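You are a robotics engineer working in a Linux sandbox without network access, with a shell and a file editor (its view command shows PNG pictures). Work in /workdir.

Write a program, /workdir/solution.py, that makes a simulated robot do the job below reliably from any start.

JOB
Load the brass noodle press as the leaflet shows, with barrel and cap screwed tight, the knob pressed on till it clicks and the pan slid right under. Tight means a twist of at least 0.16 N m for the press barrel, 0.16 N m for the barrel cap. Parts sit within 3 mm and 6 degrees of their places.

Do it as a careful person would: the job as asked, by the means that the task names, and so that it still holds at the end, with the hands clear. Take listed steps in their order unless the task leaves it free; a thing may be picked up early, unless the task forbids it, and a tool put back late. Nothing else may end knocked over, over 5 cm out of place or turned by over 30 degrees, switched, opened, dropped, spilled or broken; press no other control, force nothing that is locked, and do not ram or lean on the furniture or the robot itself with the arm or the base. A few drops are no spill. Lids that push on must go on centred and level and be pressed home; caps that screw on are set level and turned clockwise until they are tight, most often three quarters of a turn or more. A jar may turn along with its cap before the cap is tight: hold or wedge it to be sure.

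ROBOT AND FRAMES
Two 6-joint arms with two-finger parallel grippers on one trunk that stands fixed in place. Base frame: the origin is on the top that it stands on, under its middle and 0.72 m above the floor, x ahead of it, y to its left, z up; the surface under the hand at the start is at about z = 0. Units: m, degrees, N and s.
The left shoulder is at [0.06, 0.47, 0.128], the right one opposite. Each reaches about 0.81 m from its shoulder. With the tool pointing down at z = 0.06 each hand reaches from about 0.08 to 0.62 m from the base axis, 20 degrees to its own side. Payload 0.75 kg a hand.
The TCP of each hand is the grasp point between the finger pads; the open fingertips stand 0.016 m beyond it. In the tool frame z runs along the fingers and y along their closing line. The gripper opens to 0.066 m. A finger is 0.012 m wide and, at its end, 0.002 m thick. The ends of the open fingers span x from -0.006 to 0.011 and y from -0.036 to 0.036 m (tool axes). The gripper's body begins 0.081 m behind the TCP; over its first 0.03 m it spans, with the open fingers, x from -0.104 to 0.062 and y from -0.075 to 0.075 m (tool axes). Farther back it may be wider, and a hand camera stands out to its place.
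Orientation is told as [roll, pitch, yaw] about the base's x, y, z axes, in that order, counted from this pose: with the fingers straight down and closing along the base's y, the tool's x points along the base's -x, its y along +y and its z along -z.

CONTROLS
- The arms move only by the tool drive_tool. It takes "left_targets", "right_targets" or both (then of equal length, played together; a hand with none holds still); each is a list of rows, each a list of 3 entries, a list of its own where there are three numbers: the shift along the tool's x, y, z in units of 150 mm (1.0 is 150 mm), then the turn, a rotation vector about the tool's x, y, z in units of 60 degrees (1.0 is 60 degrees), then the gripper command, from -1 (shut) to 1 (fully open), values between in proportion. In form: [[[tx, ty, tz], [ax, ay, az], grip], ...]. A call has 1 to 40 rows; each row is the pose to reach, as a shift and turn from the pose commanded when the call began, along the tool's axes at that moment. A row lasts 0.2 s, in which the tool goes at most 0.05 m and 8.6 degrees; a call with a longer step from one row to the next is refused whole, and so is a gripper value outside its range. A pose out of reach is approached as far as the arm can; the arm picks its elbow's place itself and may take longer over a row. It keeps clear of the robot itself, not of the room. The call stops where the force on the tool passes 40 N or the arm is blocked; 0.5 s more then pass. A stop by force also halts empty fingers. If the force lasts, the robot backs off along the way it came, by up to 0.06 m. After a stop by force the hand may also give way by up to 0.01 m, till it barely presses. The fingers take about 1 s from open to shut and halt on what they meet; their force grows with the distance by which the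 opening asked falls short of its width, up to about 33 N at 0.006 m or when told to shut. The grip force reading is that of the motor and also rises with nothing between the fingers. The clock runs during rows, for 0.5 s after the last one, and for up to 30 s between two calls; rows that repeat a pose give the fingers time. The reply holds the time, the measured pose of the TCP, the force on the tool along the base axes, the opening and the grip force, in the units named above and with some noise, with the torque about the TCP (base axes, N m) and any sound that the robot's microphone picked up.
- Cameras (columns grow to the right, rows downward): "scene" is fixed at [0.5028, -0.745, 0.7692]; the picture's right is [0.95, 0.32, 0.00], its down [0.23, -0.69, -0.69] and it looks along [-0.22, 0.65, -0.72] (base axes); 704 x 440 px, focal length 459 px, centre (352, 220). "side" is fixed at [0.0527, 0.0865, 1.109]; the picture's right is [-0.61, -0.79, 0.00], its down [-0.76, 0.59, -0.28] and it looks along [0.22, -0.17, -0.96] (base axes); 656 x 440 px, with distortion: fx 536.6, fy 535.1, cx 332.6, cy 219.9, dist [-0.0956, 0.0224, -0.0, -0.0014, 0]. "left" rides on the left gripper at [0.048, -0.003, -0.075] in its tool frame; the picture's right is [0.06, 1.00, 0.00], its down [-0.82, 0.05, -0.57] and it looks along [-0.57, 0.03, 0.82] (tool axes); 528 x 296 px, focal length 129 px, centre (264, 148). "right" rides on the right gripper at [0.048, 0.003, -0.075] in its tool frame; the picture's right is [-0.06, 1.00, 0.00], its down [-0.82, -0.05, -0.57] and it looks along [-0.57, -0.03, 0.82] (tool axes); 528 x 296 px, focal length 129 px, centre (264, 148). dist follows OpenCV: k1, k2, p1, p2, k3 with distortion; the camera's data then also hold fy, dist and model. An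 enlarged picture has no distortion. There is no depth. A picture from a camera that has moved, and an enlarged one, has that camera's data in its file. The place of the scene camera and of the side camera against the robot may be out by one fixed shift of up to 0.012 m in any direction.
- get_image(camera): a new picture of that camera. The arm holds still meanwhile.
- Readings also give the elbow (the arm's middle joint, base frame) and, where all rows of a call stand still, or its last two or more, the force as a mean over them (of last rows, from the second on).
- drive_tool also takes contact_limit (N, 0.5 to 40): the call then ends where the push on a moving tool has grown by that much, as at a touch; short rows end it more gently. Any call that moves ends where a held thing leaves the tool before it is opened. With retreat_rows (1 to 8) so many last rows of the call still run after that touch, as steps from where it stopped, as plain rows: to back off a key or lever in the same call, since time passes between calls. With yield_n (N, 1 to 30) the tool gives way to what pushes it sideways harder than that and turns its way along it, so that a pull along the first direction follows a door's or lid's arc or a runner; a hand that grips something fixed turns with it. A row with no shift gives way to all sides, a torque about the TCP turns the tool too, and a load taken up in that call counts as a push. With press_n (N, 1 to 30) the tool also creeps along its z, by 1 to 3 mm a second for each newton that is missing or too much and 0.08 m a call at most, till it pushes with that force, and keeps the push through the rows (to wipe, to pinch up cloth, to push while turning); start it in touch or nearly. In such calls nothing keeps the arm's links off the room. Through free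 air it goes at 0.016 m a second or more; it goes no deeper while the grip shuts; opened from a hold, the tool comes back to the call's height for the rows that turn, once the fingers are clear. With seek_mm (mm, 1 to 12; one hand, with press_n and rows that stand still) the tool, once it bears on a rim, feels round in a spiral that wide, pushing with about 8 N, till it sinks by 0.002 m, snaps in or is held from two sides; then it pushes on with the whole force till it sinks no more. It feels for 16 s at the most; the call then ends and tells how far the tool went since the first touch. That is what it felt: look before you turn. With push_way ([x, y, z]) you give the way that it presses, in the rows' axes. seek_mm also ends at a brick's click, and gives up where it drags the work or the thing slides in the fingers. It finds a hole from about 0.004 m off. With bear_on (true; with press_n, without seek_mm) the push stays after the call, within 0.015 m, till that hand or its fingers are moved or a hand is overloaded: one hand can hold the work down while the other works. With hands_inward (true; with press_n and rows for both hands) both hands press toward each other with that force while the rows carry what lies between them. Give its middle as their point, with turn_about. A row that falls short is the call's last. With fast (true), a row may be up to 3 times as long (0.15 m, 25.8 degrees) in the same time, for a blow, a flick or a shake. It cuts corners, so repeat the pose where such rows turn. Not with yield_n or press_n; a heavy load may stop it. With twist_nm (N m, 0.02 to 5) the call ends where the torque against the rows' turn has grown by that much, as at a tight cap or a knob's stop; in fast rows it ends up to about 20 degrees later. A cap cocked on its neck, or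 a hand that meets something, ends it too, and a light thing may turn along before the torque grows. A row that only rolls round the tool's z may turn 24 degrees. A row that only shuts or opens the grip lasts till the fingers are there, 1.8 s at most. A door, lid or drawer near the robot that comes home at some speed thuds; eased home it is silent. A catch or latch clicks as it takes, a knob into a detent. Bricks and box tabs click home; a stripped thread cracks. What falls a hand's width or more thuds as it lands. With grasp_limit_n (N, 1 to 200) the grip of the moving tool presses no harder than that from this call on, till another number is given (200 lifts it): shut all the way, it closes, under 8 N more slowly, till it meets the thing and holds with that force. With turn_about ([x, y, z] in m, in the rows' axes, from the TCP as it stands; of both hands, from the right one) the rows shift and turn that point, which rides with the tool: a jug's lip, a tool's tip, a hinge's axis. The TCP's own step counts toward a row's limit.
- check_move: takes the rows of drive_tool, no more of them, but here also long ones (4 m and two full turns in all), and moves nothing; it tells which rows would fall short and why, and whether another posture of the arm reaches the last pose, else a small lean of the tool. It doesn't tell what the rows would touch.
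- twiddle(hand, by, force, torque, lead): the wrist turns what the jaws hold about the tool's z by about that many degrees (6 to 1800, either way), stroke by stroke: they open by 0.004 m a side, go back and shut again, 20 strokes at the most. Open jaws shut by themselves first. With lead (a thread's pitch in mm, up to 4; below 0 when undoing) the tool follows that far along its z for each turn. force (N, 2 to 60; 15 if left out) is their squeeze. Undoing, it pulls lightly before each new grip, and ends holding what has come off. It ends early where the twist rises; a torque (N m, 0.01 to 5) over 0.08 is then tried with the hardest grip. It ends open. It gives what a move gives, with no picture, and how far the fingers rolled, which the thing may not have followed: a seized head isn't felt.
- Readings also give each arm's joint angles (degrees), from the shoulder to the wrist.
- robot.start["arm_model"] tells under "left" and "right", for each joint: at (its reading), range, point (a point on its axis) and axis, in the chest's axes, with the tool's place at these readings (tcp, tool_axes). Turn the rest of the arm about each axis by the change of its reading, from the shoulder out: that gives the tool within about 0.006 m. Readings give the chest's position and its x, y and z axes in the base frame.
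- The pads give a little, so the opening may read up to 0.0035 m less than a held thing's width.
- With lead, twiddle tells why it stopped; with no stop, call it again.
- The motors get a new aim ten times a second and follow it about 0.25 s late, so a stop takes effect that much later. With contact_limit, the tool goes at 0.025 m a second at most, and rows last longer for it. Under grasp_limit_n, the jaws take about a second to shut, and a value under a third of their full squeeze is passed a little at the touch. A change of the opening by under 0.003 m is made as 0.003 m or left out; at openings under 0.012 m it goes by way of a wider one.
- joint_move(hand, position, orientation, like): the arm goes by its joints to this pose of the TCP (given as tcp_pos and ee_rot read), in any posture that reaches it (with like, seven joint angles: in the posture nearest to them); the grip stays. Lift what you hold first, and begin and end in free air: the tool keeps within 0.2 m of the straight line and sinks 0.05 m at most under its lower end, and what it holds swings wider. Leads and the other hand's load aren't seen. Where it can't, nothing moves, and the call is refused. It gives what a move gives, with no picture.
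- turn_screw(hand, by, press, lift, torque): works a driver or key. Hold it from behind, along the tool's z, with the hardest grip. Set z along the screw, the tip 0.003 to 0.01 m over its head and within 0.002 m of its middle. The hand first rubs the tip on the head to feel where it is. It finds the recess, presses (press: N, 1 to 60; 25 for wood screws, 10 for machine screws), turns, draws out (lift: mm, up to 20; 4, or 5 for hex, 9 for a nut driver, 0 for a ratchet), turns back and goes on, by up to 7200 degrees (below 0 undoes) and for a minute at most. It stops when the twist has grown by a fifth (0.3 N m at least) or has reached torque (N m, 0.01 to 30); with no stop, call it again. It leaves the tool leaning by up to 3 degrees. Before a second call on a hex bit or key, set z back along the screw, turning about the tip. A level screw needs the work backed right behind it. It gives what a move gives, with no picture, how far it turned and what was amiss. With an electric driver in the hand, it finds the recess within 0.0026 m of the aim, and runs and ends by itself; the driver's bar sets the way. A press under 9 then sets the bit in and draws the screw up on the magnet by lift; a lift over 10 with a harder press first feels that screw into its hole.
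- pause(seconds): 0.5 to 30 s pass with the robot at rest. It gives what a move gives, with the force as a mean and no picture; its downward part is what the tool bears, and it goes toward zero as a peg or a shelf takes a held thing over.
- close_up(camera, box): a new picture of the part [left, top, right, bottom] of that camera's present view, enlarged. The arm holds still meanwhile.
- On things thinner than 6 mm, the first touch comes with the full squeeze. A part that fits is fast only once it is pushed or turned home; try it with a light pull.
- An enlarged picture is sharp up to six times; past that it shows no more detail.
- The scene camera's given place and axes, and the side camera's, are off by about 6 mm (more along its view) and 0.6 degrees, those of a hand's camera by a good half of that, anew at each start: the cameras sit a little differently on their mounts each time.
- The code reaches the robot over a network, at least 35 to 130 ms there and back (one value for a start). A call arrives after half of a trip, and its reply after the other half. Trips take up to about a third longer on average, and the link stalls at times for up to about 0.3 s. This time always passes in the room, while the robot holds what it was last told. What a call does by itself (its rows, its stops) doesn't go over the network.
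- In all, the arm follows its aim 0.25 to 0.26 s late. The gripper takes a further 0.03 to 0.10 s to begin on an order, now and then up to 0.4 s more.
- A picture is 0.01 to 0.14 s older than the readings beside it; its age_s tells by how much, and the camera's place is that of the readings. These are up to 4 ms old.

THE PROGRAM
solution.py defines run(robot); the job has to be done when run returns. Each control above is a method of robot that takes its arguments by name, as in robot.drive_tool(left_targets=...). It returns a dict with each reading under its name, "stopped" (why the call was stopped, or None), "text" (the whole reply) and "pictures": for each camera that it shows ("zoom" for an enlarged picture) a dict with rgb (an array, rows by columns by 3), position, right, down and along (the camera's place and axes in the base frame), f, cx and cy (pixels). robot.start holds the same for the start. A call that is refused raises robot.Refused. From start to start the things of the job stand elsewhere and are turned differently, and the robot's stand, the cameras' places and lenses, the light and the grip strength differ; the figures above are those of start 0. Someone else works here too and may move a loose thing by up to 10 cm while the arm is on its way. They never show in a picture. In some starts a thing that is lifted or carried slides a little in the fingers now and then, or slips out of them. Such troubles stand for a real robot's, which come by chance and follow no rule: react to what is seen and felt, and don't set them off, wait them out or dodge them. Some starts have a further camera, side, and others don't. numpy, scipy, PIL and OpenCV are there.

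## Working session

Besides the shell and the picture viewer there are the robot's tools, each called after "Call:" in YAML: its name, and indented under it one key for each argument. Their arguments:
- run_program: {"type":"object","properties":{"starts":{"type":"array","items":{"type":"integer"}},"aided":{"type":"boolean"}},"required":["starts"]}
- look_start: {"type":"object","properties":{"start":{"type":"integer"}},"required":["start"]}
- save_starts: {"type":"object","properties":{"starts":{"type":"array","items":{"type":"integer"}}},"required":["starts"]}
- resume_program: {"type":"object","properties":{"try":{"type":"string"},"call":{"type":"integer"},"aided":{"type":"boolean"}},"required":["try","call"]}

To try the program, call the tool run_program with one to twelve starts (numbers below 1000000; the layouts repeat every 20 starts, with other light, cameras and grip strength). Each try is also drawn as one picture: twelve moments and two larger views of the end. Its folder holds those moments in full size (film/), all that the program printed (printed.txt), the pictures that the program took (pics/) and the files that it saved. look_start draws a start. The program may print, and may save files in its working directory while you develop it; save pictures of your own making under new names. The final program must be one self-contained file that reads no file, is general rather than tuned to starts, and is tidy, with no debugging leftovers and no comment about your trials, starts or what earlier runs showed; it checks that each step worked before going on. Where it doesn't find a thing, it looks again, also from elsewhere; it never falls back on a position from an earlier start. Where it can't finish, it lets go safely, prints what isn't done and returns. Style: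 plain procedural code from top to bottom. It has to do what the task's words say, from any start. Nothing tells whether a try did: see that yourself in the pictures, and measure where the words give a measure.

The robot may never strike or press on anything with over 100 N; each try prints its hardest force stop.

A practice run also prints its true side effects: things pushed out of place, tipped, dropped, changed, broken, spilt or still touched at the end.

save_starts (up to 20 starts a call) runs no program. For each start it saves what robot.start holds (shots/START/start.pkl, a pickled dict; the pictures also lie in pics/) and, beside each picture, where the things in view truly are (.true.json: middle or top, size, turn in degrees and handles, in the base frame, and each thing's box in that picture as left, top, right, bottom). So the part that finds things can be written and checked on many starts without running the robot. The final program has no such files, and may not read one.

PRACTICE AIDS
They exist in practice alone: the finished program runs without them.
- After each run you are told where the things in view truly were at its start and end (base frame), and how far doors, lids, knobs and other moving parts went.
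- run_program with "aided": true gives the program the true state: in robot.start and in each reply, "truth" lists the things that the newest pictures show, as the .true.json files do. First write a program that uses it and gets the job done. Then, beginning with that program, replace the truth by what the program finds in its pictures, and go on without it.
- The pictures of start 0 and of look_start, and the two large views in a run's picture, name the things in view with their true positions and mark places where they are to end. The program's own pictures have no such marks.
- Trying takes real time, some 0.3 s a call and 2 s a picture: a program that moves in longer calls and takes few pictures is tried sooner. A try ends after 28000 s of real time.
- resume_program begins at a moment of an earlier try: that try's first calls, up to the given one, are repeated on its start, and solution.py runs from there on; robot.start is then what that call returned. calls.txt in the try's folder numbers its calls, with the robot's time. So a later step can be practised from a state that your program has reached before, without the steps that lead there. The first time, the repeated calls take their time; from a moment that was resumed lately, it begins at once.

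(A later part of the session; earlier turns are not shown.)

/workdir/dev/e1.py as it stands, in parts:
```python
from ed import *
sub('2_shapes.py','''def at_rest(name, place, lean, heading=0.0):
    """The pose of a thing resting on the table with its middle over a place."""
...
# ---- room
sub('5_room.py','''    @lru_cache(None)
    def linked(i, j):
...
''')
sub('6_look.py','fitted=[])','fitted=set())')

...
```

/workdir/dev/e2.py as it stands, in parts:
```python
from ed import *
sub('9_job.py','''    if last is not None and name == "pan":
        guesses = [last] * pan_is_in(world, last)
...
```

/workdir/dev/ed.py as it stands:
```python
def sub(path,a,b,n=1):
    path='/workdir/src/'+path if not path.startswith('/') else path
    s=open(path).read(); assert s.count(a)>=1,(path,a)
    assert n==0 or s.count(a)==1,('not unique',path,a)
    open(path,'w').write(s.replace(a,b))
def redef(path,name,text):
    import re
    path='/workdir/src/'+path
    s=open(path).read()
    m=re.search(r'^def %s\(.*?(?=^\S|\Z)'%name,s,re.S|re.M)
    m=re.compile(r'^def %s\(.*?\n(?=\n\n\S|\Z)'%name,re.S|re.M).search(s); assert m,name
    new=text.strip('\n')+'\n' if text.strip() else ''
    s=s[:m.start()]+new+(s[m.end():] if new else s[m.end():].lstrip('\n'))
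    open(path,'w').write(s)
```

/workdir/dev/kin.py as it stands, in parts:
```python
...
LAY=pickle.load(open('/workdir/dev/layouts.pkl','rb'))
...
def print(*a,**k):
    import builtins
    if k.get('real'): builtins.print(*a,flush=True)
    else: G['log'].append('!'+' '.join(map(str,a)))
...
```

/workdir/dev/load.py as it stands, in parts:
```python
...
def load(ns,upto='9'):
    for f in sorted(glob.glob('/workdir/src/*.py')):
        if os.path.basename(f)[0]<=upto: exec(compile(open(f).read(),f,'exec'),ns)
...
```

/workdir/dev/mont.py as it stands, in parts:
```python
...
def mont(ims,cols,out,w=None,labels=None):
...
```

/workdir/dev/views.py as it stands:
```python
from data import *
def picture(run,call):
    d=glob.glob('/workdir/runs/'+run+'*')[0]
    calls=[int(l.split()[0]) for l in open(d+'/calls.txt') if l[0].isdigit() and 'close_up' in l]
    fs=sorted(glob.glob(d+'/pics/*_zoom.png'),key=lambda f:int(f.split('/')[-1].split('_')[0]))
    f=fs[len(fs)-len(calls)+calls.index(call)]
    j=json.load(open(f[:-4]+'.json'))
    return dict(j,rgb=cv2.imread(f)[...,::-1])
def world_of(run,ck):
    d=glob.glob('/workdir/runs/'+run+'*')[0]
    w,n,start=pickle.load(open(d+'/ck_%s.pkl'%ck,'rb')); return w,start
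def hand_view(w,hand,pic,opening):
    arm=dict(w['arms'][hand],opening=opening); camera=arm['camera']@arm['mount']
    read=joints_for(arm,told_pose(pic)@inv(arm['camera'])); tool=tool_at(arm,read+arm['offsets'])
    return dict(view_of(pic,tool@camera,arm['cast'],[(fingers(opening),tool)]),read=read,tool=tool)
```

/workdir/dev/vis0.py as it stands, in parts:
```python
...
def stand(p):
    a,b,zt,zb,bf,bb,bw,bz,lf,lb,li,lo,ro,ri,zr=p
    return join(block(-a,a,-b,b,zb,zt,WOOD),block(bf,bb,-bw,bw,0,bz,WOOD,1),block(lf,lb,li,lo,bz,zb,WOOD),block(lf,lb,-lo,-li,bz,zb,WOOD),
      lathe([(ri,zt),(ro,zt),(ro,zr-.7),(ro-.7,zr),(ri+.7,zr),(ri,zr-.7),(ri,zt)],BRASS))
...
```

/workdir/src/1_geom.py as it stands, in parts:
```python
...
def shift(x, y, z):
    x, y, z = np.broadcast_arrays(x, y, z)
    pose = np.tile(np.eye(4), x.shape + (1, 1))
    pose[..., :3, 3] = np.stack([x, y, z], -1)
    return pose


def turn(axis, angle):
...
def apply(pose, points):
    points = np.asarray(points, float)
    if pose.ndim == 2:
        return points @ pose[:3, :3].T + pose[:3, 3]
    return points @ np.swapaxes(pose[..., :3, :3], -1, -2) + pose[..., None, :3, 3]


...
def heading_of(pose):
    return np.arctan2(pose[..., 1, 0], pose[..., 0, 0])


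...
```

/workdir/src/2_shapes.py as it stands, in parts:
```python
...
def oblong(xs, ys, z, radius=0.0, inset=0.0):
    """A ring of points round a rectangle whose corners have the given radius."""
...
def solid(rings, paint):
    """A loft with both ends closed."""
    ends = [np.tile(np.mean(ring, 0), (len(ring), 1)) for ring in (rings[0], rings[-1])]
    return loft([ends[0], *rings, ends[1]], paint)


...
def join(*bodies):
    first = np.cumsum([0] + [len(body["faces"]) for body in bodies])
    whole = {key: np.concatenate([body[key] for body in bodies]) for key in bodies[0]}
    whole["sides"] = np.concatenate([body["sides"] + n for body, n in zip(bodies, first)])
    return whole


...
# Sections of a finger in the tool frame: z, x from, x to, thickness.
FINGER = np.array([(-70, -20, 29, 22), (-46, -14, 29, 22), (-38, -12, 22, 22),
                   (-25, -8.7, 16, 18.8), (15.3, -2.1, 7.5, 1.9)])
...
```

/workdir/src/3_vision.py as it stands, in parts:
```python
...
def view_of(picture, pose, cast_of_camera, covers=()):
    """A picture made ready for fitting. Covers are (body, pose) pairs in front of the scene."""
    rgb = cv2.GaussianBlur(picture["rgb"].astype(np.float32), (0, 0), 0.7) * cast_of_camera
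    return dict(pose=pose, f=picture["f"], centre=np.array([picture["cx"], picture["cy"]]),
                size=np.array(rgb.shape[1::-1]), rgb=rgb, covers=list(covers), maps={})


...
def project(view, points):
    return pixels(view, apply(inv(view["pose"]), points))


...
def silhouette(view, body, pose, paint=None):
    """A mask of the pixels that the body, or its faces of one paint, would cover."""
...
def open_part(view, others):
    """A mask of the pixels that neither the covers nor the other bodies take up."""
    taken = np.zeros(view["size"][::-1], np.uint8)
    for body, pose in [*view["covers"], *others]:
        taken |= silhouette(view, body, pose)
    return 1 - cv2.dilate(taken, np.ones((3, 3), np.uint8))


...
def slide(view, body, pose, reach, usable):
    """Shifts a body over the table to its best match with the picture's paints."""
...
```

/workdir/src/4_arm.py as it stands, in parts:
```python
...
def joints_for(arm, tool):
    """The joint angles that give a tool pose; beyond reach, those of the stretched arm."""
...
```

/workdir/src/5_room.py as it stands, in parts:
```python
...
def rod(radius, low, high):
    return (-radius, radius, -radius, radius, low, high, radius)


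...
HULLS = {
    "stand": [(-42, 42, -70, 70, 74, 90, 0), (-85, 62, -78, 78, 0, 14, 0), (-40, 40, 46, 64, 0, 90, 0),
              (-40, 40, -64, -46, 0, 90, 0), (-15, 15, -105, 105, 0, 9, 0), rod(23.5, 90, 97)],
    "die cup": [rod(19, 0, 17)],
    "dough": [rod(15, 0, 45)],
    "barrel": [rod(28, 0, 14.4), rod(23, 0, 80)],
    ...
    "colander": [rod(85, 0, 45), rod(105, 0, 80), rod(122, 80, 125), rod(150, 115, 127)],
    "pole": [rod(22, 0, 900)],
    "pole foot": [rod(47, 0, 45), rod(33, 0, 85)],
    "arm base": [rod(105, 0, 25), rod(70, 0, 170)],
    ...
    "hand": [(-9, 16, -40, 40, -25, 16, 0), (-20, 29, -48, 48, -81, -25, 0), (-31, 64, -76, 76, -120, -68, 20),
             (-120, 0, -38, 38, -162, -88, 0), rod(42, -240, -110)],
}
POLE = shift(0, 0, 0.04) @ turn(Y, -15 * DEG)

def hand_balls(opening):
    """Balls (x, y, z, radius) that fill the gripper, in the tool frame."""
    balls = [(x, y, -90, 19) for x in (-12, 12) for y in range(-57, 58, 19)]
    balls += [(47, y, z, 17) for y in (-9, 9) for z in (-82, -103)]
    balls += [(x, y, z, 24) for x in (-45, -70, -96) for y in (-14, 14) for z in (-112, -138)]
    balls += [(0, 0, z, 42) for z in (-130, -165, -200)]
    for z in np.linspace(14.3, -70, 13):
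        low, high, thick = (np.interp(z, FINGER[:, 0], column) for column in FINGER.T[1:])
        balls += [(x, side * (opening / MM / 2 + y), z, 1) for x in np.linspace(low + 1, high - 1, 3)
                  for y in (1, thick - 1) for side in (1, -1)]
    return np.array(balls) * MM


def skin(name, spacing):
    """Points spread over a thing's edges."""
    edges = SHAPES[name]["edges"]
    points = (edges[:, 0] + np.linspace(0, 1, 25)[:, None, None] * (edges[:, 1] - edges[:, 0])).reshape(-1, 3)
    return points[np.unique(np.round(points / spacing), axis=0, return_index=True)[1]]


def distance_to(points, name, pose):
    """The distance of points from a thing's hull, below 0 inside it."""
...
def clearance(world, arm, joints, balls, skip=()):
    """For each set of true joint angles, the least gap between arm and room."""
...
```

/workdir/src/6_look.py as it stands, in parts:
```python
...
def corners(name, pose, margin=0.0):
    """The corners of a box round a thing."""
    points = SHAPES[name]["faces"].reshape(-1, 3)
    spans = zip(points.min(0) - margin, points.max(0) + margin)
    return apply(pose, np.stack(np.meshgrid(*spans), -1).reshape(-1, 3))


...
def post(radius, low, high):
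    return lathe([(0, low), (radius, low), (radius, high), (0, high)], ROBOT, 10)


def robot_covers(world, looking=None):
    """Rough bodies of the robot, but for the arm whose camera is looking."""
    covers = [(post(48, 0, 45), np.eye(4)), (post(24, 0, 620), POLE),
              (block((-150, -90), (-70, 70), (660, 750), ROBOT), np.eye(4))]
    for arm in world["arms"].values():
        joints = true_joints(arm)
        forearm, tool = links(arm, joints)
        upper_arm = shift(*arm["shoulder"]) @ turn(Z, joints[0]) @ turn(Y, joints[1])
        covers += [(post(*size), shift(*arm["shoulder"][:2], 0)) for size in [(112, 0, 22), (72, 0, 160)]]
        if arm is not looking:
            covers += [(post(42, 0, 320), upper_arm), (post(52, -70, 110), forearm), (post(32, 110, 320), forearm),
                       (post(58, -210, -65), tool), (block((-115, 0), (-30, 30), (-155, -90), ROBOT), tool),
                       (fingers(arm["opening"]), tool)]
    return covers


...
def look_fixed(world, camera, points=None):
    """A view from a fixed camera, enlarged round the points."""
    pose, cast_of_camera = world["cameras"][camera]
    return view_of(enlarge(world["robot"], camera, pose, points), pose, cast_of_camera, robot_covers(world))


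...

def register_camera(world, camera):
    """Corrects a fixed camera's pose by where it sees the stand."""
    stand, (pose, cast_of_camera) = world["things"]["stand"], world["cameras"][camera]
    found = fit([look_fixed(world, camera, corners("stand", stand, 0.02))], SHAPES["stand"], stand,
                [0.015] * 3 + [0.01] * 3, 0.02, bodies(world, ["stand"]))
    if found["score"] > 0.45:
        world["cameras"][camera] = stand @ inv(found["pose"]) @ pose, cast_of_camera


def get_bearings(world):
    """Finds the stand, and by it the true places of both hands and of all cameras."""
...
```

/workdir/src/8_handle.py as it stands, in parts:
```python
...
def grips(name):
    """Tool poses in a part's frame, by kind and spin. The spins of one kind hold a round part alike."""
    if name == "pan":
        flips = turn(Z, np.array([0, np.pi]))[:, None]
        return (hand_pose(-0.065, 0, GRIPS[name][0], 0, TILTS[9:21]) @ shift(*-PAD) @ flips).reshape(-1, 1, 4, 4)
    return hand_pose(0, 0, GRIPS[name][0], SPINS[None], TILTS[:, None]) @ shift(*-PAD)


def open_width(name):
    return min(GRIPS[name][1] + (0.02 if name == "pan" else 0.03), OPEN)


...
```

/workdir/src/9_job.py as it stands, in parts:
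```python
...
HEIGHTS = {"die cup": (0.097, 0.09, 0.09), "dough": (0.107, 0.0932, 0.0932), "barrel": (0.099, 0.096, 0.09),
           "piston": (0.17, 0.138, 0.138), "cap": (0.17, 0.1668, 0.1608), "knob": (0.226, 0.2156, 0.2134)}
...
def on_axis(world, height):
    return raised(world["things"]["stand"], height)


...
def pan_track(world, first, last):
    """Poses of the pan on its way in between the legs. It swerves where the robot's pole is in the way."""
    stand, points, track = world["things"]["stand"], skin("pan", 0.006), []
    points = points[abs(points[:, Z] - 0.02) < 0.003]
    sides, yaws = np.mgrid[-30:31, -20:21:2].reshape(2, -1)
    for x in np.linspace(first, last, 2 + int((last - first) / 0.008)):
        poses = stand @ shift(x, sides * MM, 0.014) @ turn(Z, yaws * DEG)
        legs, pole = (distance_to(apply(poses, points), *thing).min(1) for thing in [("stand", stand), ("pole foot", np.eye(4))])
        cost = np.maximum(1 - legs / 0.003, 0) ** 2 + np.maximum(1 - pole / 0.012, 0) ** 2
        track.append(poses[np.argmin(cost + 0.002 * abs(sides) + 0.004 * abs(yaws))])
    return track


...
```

View /workdir/dev/a.png

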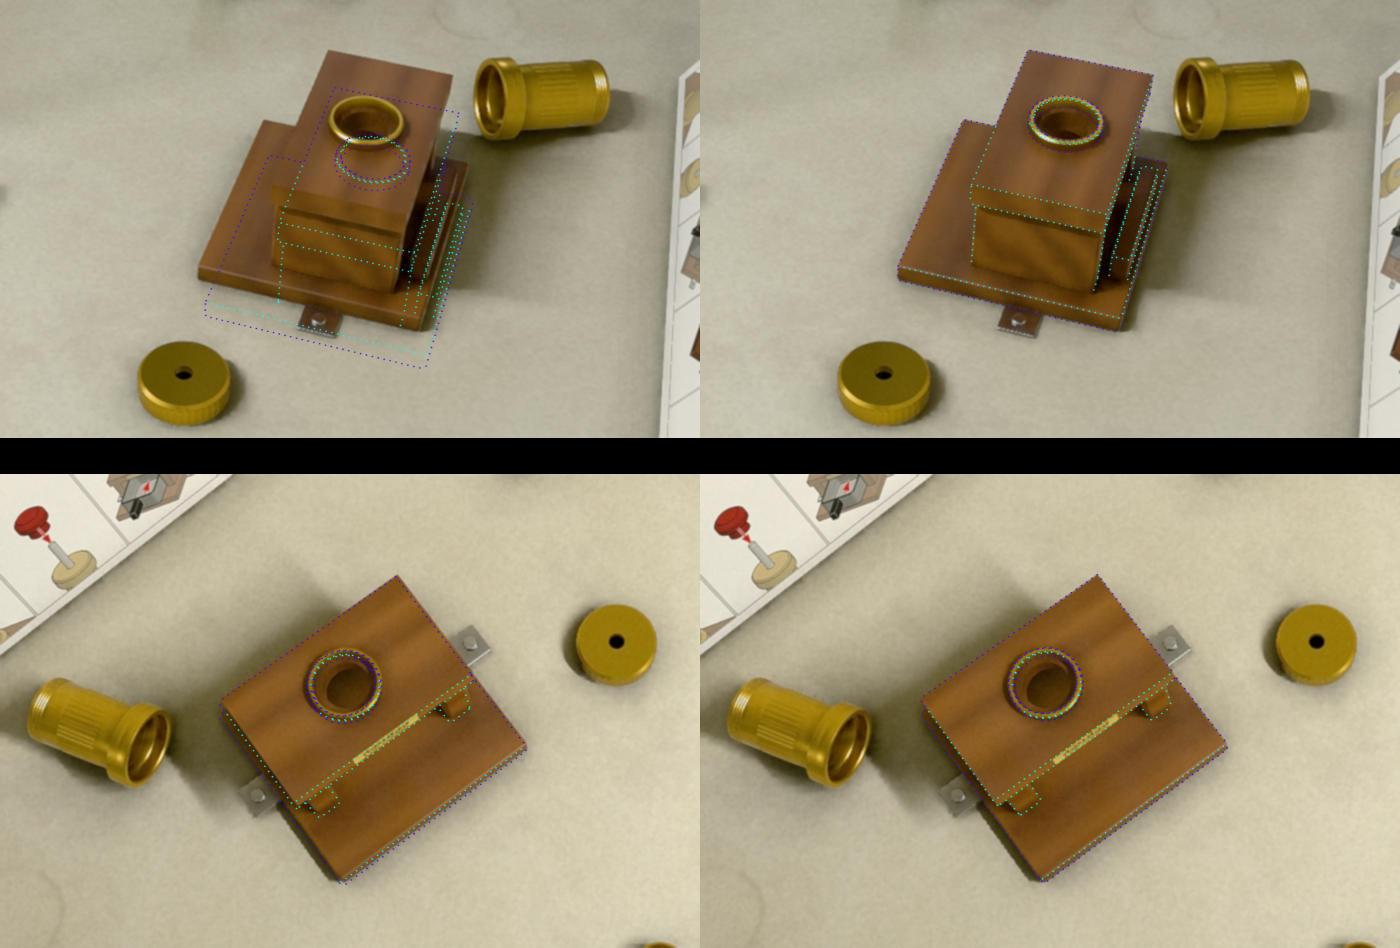

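```bash
cd /workdir/dev && cat > e3.py <<'E'
from ed import *
redef('6_look.py','register_camera','''
def register_camera(world, camera):
    """Corrects a fixed camera's pose by where it sees the stand."""
    stand, (pose, cast_of_camera) = world["things"]["stand"], world["cameras"][camera]
    view = look_fixed(world, camera, corners("stand", stand, 0.035))
    rough = slide(view, SHAPES["stand"], stand, 0.06, open_part(view, []))[0]
    found = fit([view], SHAPES["stand"], rough, [0.025] * 3 + [0.01] * 3, 0.015)
    if found["score"] > 0.45:
        world["cameras"][camera] = stand @ inv(found["pose"]) @ pose, cast_of_camera
''')
sub('5_room.py','''    balls += [(47, y, z, 17) for y in (-9, 9) for z in (-82, -103)]
    balls += [(x, y, z, 24) for x in (-45, -70, -96) for y in (-14, 14) for z in (-112, -138)]
''','''    balls += [(50, 0, -79, 14), (34, 0, -94, 12), (-38, 0, -128, 20), (-60, 0, -128, 20)]
    balls += [(x, y, z, 14) for x, z in [(-74, -135), (-85, -123), (-96, -111)] for y in (-11, 11)]
''')
sub('5_room.py','''    "pole": [rod(22, 0, 900)],
    "pole foot": [rod(47, 0, 45), rod(33, 0, 85)],''','''    "pole": [rod(18, 0, 900)],
    "pole foot": [rod(50, 0, 43), (-36, 36, -36, 36, 0, 58, 4), rod(32, 0, 98)],''')
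sub('5_room.py','POLE = shift(0, 0, 0.04) @ turn(Y, -15 * DEG)','POLE = shift(0, 0, 0.09) @ turn(Y, -16 * DEG)')
E
python3 e3.py; cat > m2.py <<'E'
from views import *
load(globals())
out=pickle.load(open('/workdir/runs/036_start0/hand.pkl','rb'))
pic=picture('036',31); v=view_of(pic,out[0][0]['pose'],np.float32(1)); S=shift(.3785,.05,0)
rough = slide(v, SHAPES["stand"], S, 0.06, open_part(v, []))[0]
f=fit([v],SHAPES['stand'],rough,[0.025]*3+[0.01]*3,0.015); print(f['score'],f['pose'][:3,3]); C=S@inv(f['pose'])
ims=[]
for k,(v,T,op) in enumerate(out):
    if k in (0,2,4,6,8): v['pose']=C@v['pose']
    im=(255*(np.clip(v['rgb'].astype(np.float32)[...,::-1],0,255)/255)**.5).astype(np.uint8).copy()
    m=np.zeros(im.shape[:2],np.uint8)
    if T is not None:
        b=hand_balls(op); P=apply(T,b[:,:3]); d=apply(inv(v['pose']),P)[:,2]
        for p,r in zip(project(v,P),b[:,3]*v['f']/d): cv2.circle(m,tuple(p.astype(int).tolist()),max(int(r),1),1,-1)
    else:
        for n,pose in [('pole',POLE),('pole foot',np.eye(4))]:
            for h in HULLS[n]: m|=silhouette(v,solid([oblong(h[:2],h[2:4],z,h[6]) for z in (h[4],min(h[5],400))],ROBOT),pose)
    cs,_=cv2.findContours(m,cv2.RETR_LIST,cv2.CHAIN_APPROX_NONE); cv2.drawContours(im,cs,-1,(0,0,255),1)
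    ims.append(im)
mont(ims,3,'/workdir/dev/a.png',640)
E
python3 m2.py
```

```text
0.8198514917062354 [0.37 0.06 0.02]
```

View /workdir/dev/a.png

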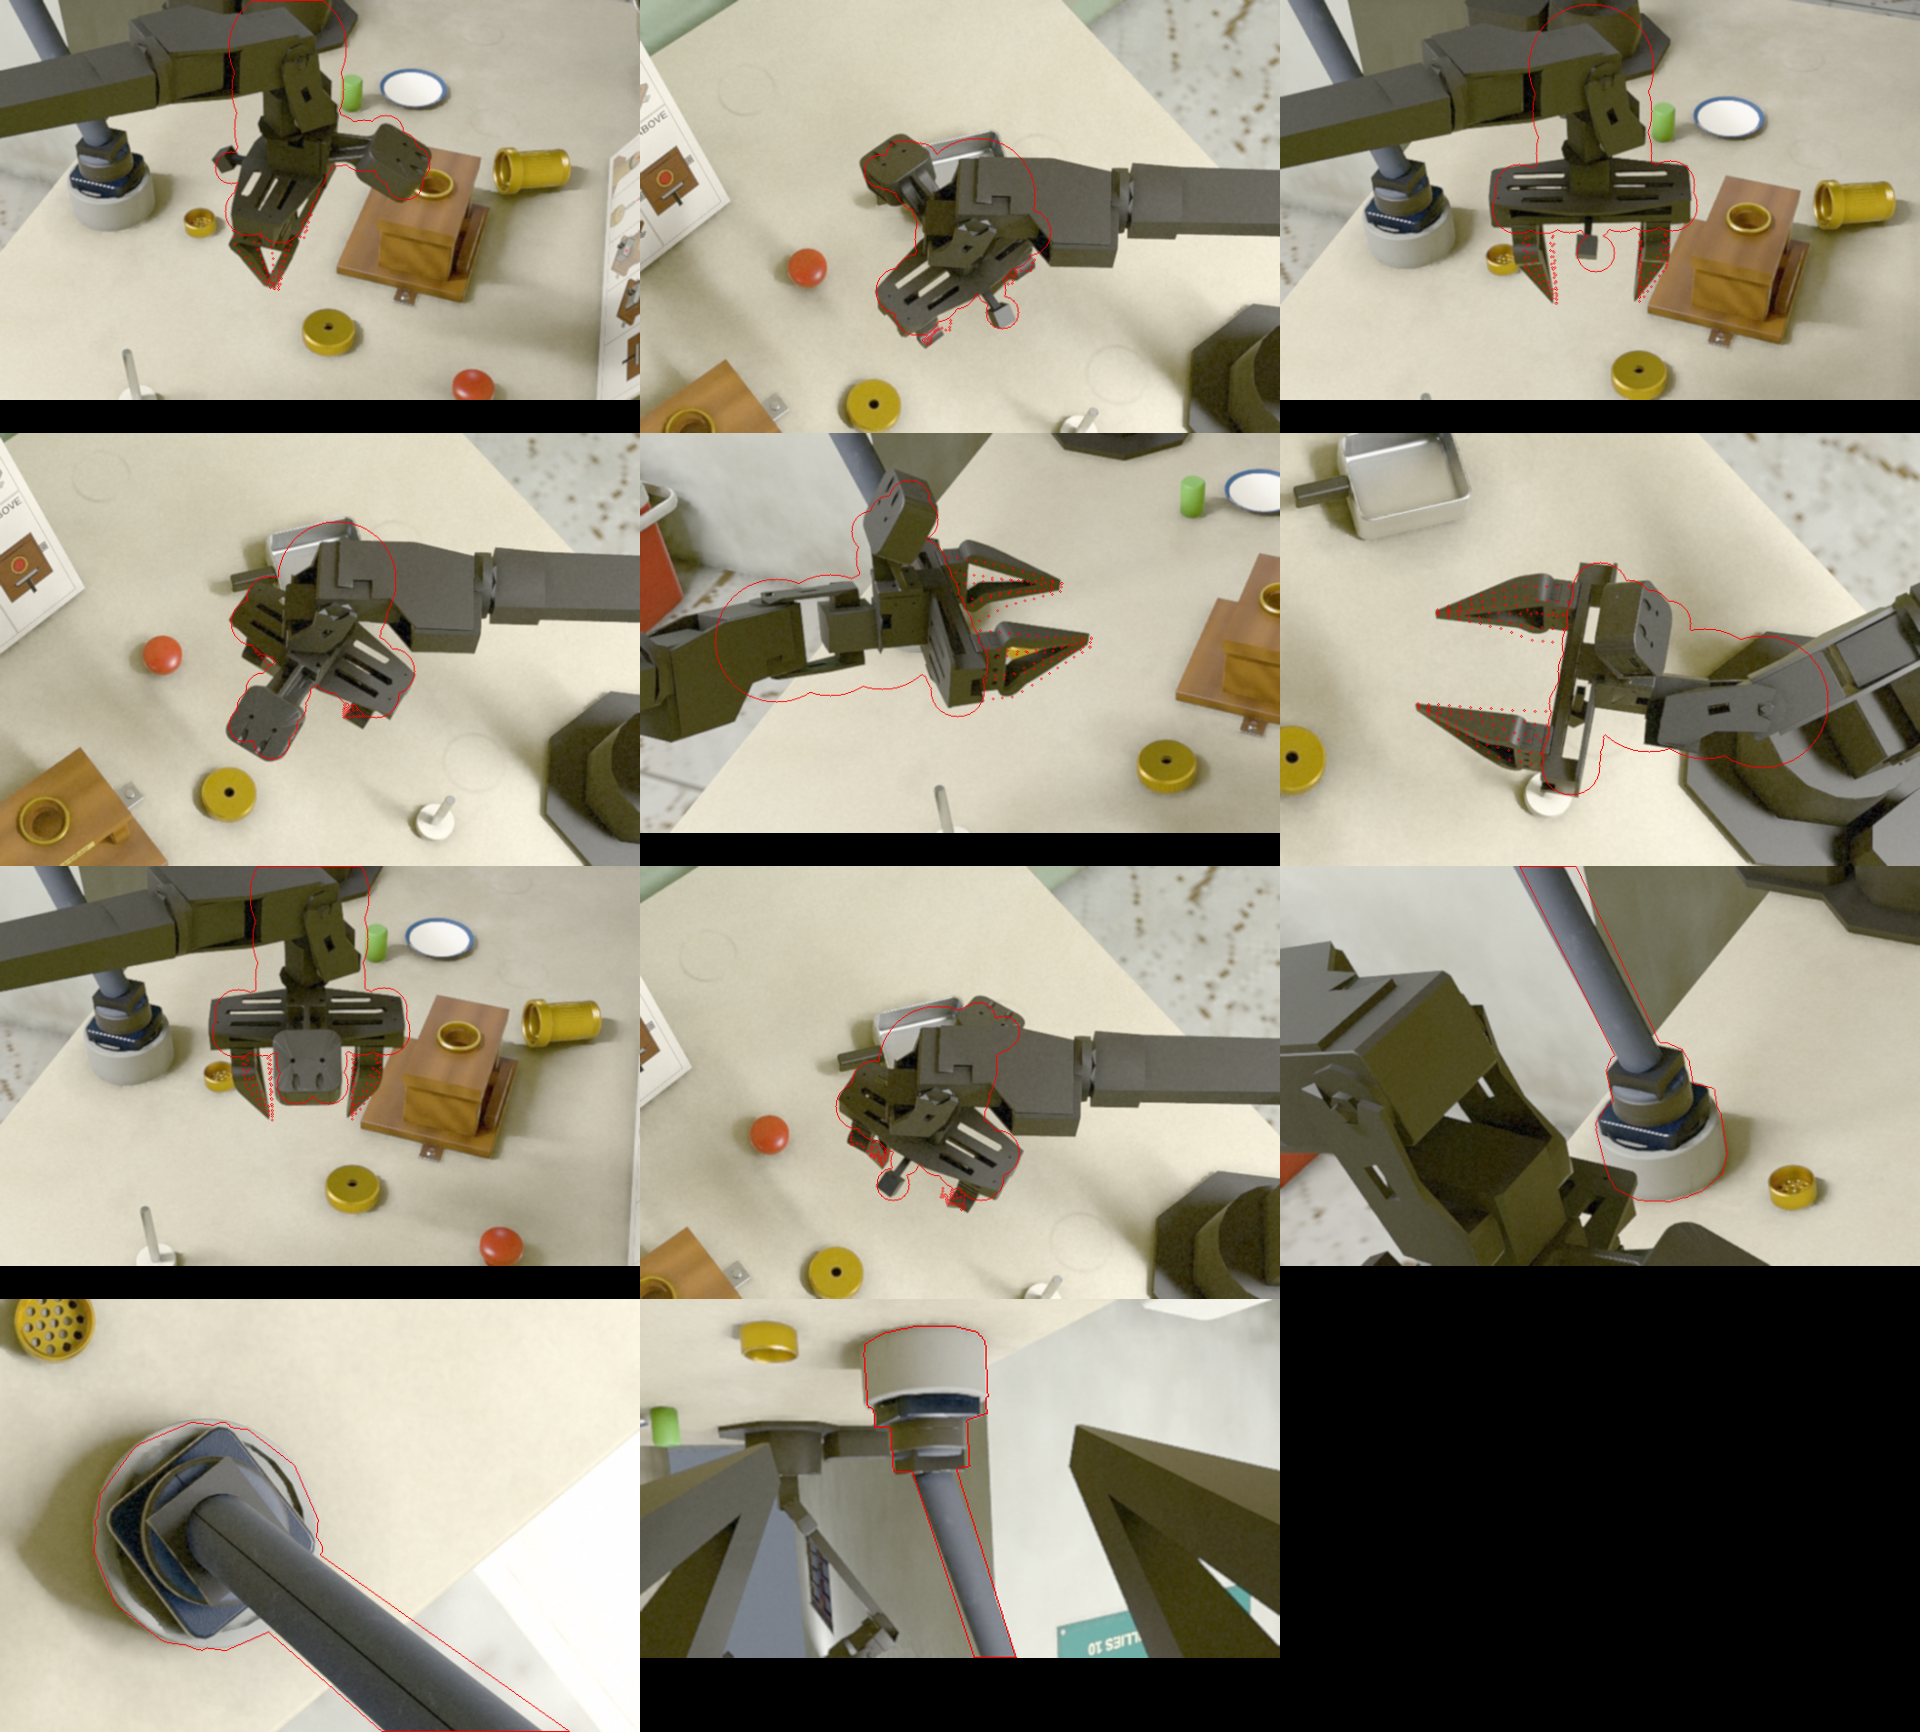

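```bash
cd /workdir/dev && cat > e4.py <<'E'
from ed import *
sub('5_room.py','''(x, y, z, 14) for x, z in [(-74, -135), (-85, -123), (-96, -111)] for y in (-11, 11)]''','''(x, y, z, 16) for x, z in [(-76, -136), (-87, -124), (-98, -112)] for y in (-11, 11)]''')
sub('5_room.py','(-120, 0, -38, 38, -162, -88, 0)','(-115, 0, -28, 28, -155, -92, 0)')
sub('2_shapes.py','(-70, -20, 29, 22), (-46, -14, 29, 22)','(-70, -20, 29, 26), (-46, -14, 29, 24)')
sub('6_look.py','covers = [(post(48, 0, 45), np.eye(4)), (post(24, 0, 620), POLE),','covers = [(post(52, 0, 45), np.eye(4)), (post(36, 45, 98), np.eye(4)), (post(22, 0, 580), POLE),')
sub('9_job.py','''    stand, points, track = world["things"]["stand"], skin("pan", 0.006), []
    points = points[abs(points[:, Z] - 0.02) < 0.003]
''','''    stand, points, track = world["things"]["stand"], skin("pan", 0.004), []
    points = points[points[:, Z] > 0.036] * [1, 1, 0.5]
''')
E
python3 e4.py; cat > t12.py <<'E'
import kin
from kin import *
w=copy.deepcopy(LAY[1]); w['fitted']=set()
for n in PARTS[:-1]: w['things'][n]=on_axis(w,HEIGHTS[n][2])
arm=w['arms']['right']
S=w['things']['stand']
t0=time.time(); track=pan_track(w,-0.104,-0.0037); print(time.time()-t0,real=1)
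pts=skin('pan',0.002); pts=pts[pts[:,2]>0.036]*[1,1,.5]
for along in (0,0.01,0.02):
  print('along',along,'tilts',(TILTS[9:21]/DEG).round(),real=1)
  for t in track:
    choices=shift(-along,0,0)@grips('pan')[:,0]
    J=joints_for(arm,t@choices)
    g=clearance(w,arm,J,hand_balls(open_width('pan')),['pan'])*1000
    print('%4.0f %3.0f %3.0f'%(*((inv(S)@t)[:2,3]*1000),heading_of(t)/DEG),'[%4.1f %4.1f]'%tuple(distance_to(apply(t,pts),*th).min()*1000 for th in [('stand',S),('pole foot',np.eye(4))]),' '.join('%3.0f'%v for v in g[:12]),'|',' '.join('%3.0f'%v for v in g[12:]),real=1)
E
python3 t12.py
```

```text
5.178558826446533
along 0 tilts [-22. -15.  -7.   0.   7.  15.  22.  30.  38.  45.  52.  60.]
-104 -30  20 [ 5.0  8.2]  -5   6  12  12  12  16  22  29  30  30  30  29 |  15  12  12  12  12  16  22  29  30  30  22   2
 -96 -30   6 [ 3.0  5.0] -13  -3   5  -1  -4  -2  -4  -1   5  10   9   9 |  15  13   5  -1  -4  -2  -4  -1   5  12  11   2
 -89 -26  -8 [ 1.0  6.6] -10  -5  -1  -5 -10 -23 -33 -25 -33 -22 -11 -12 |   4   3   3   1 -10 -23 -33 -25 -33 -22 -10  -9
 -81 -12  20 [ 3.0  6.9] -31 -22  -9   1   3   4   3   6  13  14  14  13 |   2  15   9   4   3   4   3   6  13  16  15   2
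 -73 -10  20 [ 2.6 11.6] -34 -29 -17  -7   4   4   3   4   9  14  12  11 |  -6  17  13   7   4   4   3   4   9  15  14   2
 -65  -3   6 [ 1.9  9.5] -32 -32 -23 -13  -5 -15 -26 -27 -27 -26 -16 -13 | -15  11  10   8  -3 -15 -26 -27 -27 -26 -16 -13
 -58  -3   6 [ 1.7 12.0] -30 -31 -28 -16  -5  -8 -19 -27 -24 -28 -22 -15 | -23   3  16  14   5  -8 -19 -27 -24 -28 -22 -15
 -50  -1   2 [ 2.4  7.7] -38 -27 -29 -21 -11  -5 -11 -23 -35 -28 -36 -26 | -30  -5  12  11  12   2 -11 -23 -35 -28 -36 -26
 -42   0   0 [ 3.0  8.9] -40 -32 -26 -25 -18  -0  -7 -13 -24 -30 -26 -32 | -38 -12   7   5   5   8  -1 -13 -24 -30 -26 -32
 -35   0   0 [ 3.0 14.3] -46 -34 -27 -25 -20  -7  -2  -9 -17 -27 -25 -36 | -46 -20  -1   5   5   6   6  -8 -17 -27 -24 -36
 -27   0   0 [ 3.0 20.2] -46 -34 -27 -25 -20 -10   5  -5 -11 -21 -24 -36 | -46 -28  -9   2   5   5   9  -5 -10 -21 -24 -36
 -19   0   0 [ 3.0 26.3] -46 -36 -27 -20 -20 -10   1  -1 -10 -14 -24 -36 | -46 -36 -17  -6   5   5   6  -1 -10 -14 -24 -36
 -11   0   0 [ 3.0 32.8] -49 -43 -27 -20 -20 -10  -2   3  -9 -14 -24 -36 | -49 -43 -24 -13  -1   5   5   3  -9 -14 -24 -36
  -4   0   0 [ 3.0 39.4] -49 -45 -27 -20 -20 -10  -3   7  -6 -13 -23 -29 | -49 -45 -32 -21  -9   4   5   2  -6 -13 -23 -29
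along 0.01 tilts [-22. -15.  -7.   0.   7.  15.  22.  30.  38.  45.  52.  60.]
-104 -30  20 [ 5.0  8.2]   2  12  12  12  15  20  27  32  33  33  34  29 |  12  12  12  12  15  20  27  32  32  33  22   2
 -96 -30   6 [ 3.0  5.0]  -4   7  -0  -4  -3  -4  -3   3  12  13  12  12 |  14   7  -0  -4  -3  -4  -3   3  12  13  13   2
 -89 -26  -8 [ 1.0  6.6]  -6  -3  -6  -8 -20 -32 -27 -33 -25 -13  -9 -12 |  -2  -2  -2  -7 -20 -32 -27 -33 -25 -13  -8  -9
 -81 -12  20 [ 3.0  6.9] -22 -12   1   3   4   3   5  11  17  17  17  17 |  11  10   5   3   4   3   5  11  18  17  17   2
 -73 -10  20 [ 2.6 11.6] -30 -20  -7   3   4   4   4   8  15  16  15  15 |   4  15   8   4   4   4   4   8  15  17  16   2
 -65  -3   6 [ 1.9  9.5] -32 -25 -13  -5 -12 -23 -28 -25 -27 -18  -8 -10 |  -5   2   1  -1 -12 -23 -28 -25 -27 -18  -8  -7
 -58  -3   6 [ 1.7 12.0] -31 -30 -20 -11  -5 -17 -26 -25 -27 -24 -14 -11 | -13  10   8   6  -4 -17 -26 -25 -27 -24 -14 -11
 -50  -1   2 [ 2.4  7.7] -28 -28 -25 -16  -5 -10 -20 -33 -29 -35 -27 -18 | -20   5  11  11   5  -7 -20 -33 -29 -35 -27 -18
 -42   0   0 [ 3.0  8.9] -36 -27 -28 -19  -9  -8 -13 -22 -30 -25 -30 -24 | -28  -2   6   5   5   2 -10 -22 -30 -25 -30 -24
 -35   0   0 [ 3.0 14.3] -42 -29 -26 -25 -16  -2  -9 -15 -26 -30 -27 -30 | -36 -10   8   5   5   8  -3 -15 -26 -30 -27 -30
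 -27   0   0 [ 3.0 20.2] -44 -34 -26 -25 -20  -5  -2  -9 -19 -28 -25 -36 | -44 -18   1   5   5   6   4  -8 -19 -28 -24 -36
 -19   0   0 [ 3.0 26.3] -46 -34 -27 -25 -20 -10   3  -6 -12 -23 -24 -36 | -46 -26  -7   4   5   5   9  -6 -12 -23 -24 -36
 -11   0   0 [ 3.0 32.8] -46 -33 -27 -21 -20 -10   3  -3 -10 -16 -24 -36 | -46 -33 -14  -3   5   5   7  -3 -10 -16 -24 -36
  -4   0   0 [ 3.0 39.4] -47 -41 -27 -20 -20 -10  -2   1  -9 -14 -24 -36 | -47 -41 -22 -11   1   5   5   1  -9 -14 -24 -36
along 0.02 tilts [-22. -15.  -7.   0.   7.  15.  22.  30.  38.  45.  52.  60.]
-104 -30  20 [ 5.0  8.2]   8  12  12  14  18  25  34  36  37  38  38  29 |  11  12  12  14  18  25  34  35  36  36  22   2
 -96 -30   6 [ 3.0  5.0]   4   1  -3  -4  -4  -3   2  10  15  15  16  15 |   8   1  -3  -4  -4  -3   2  10  15  15  15   2
 -89 -26  -8 [ 1.0  6.6]  -6  -5  -7 -17 -29 -30 -31 -28 -16  -8 -10 -11 |  -4  -4  -6 -17 -29 -30 -31 -28 -16  -8  -7  -8
 -81 -12  20 [ 3.0  6.9] -13  -2   3   4   3   5  10  18  20  20  20  20 |  10   5   3   4   3   5  10  18  20  20  20   2
 -73 -10  20 [ 2.6 11.6] -21 -10   3   4   5   4   7  13  19  18  18  18 |  13   9   5   4   5   4   7  13  19  18  18   2
 -65  -3   6 [ 1.9  9.5] -26 -16  -6  -9 -20 -28 -22 -28 -20  -9  -6  -8 |  -3  -2  -2  -9 -20 -28 -22 -28 -20  -9  -7  -6
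 -58  -3   6 [ 1.7 12.0] -30 -23 -11  -5 -13 -24 -26 -25 -25 -16  -7  -8 |  -3   1  -1  -2 -13 -24 -26 -25 -25 -16  -6  -6
 -50  -1   2 [ 2.4  7.7] -29 -27 -17  -8 -11 -17 -30 -32 -32 -29 -18 -16 | -10   5   4   3  -4 -17 -30 -32 -32 -29 -18 -18
 -42   0   0 [ 3.0  8.9] -28 -28 -23 -15  -6 -11 -19 -29 -26 -30 -25 -23 | -18   8   5   6   3  -7 -19 -29 -26 -30 -25 -23
 -35   0   0 [ 3.0 14.3] -34 -28 -27 -17  -7 -10 -15 -24 -30 -25 -29 -24 | -26  -0   5   5   6   0 -12 -24 -30 -25 -29 -24
 -27   0   0 [ 3.0 20.2] -42 -27 -27 -23 -14  -3  -9 -17 -27 -29 -29 -28 | -34  -8   7   6   5   7  -5 -17 -27 -29 -29 -28
 -19   0   0 [ 3.0 26.3] -41 -34 -26 -25 -20  -3  -4 -10 -21 -29 -25 -35 | -41 -16   3   5   5   7   2 -10 -21 -29 -24 -35
 -11   0   0 [ 3.0 32.8] -46 -34 -27 -25 -20  -9   1  -7 -14 -24 -24 -36 | -46 -23  -4   6   5   5   8  -7 -14 -24 -24 -36
  -4   0   0 [ 3.0 39.4] -46 -34 -27 -23 -20 -10   4  -4 -10 -18 -24 -36 | -46 -31 -12  -1   5   5   8  -4 -10 -18 -24 -36
```

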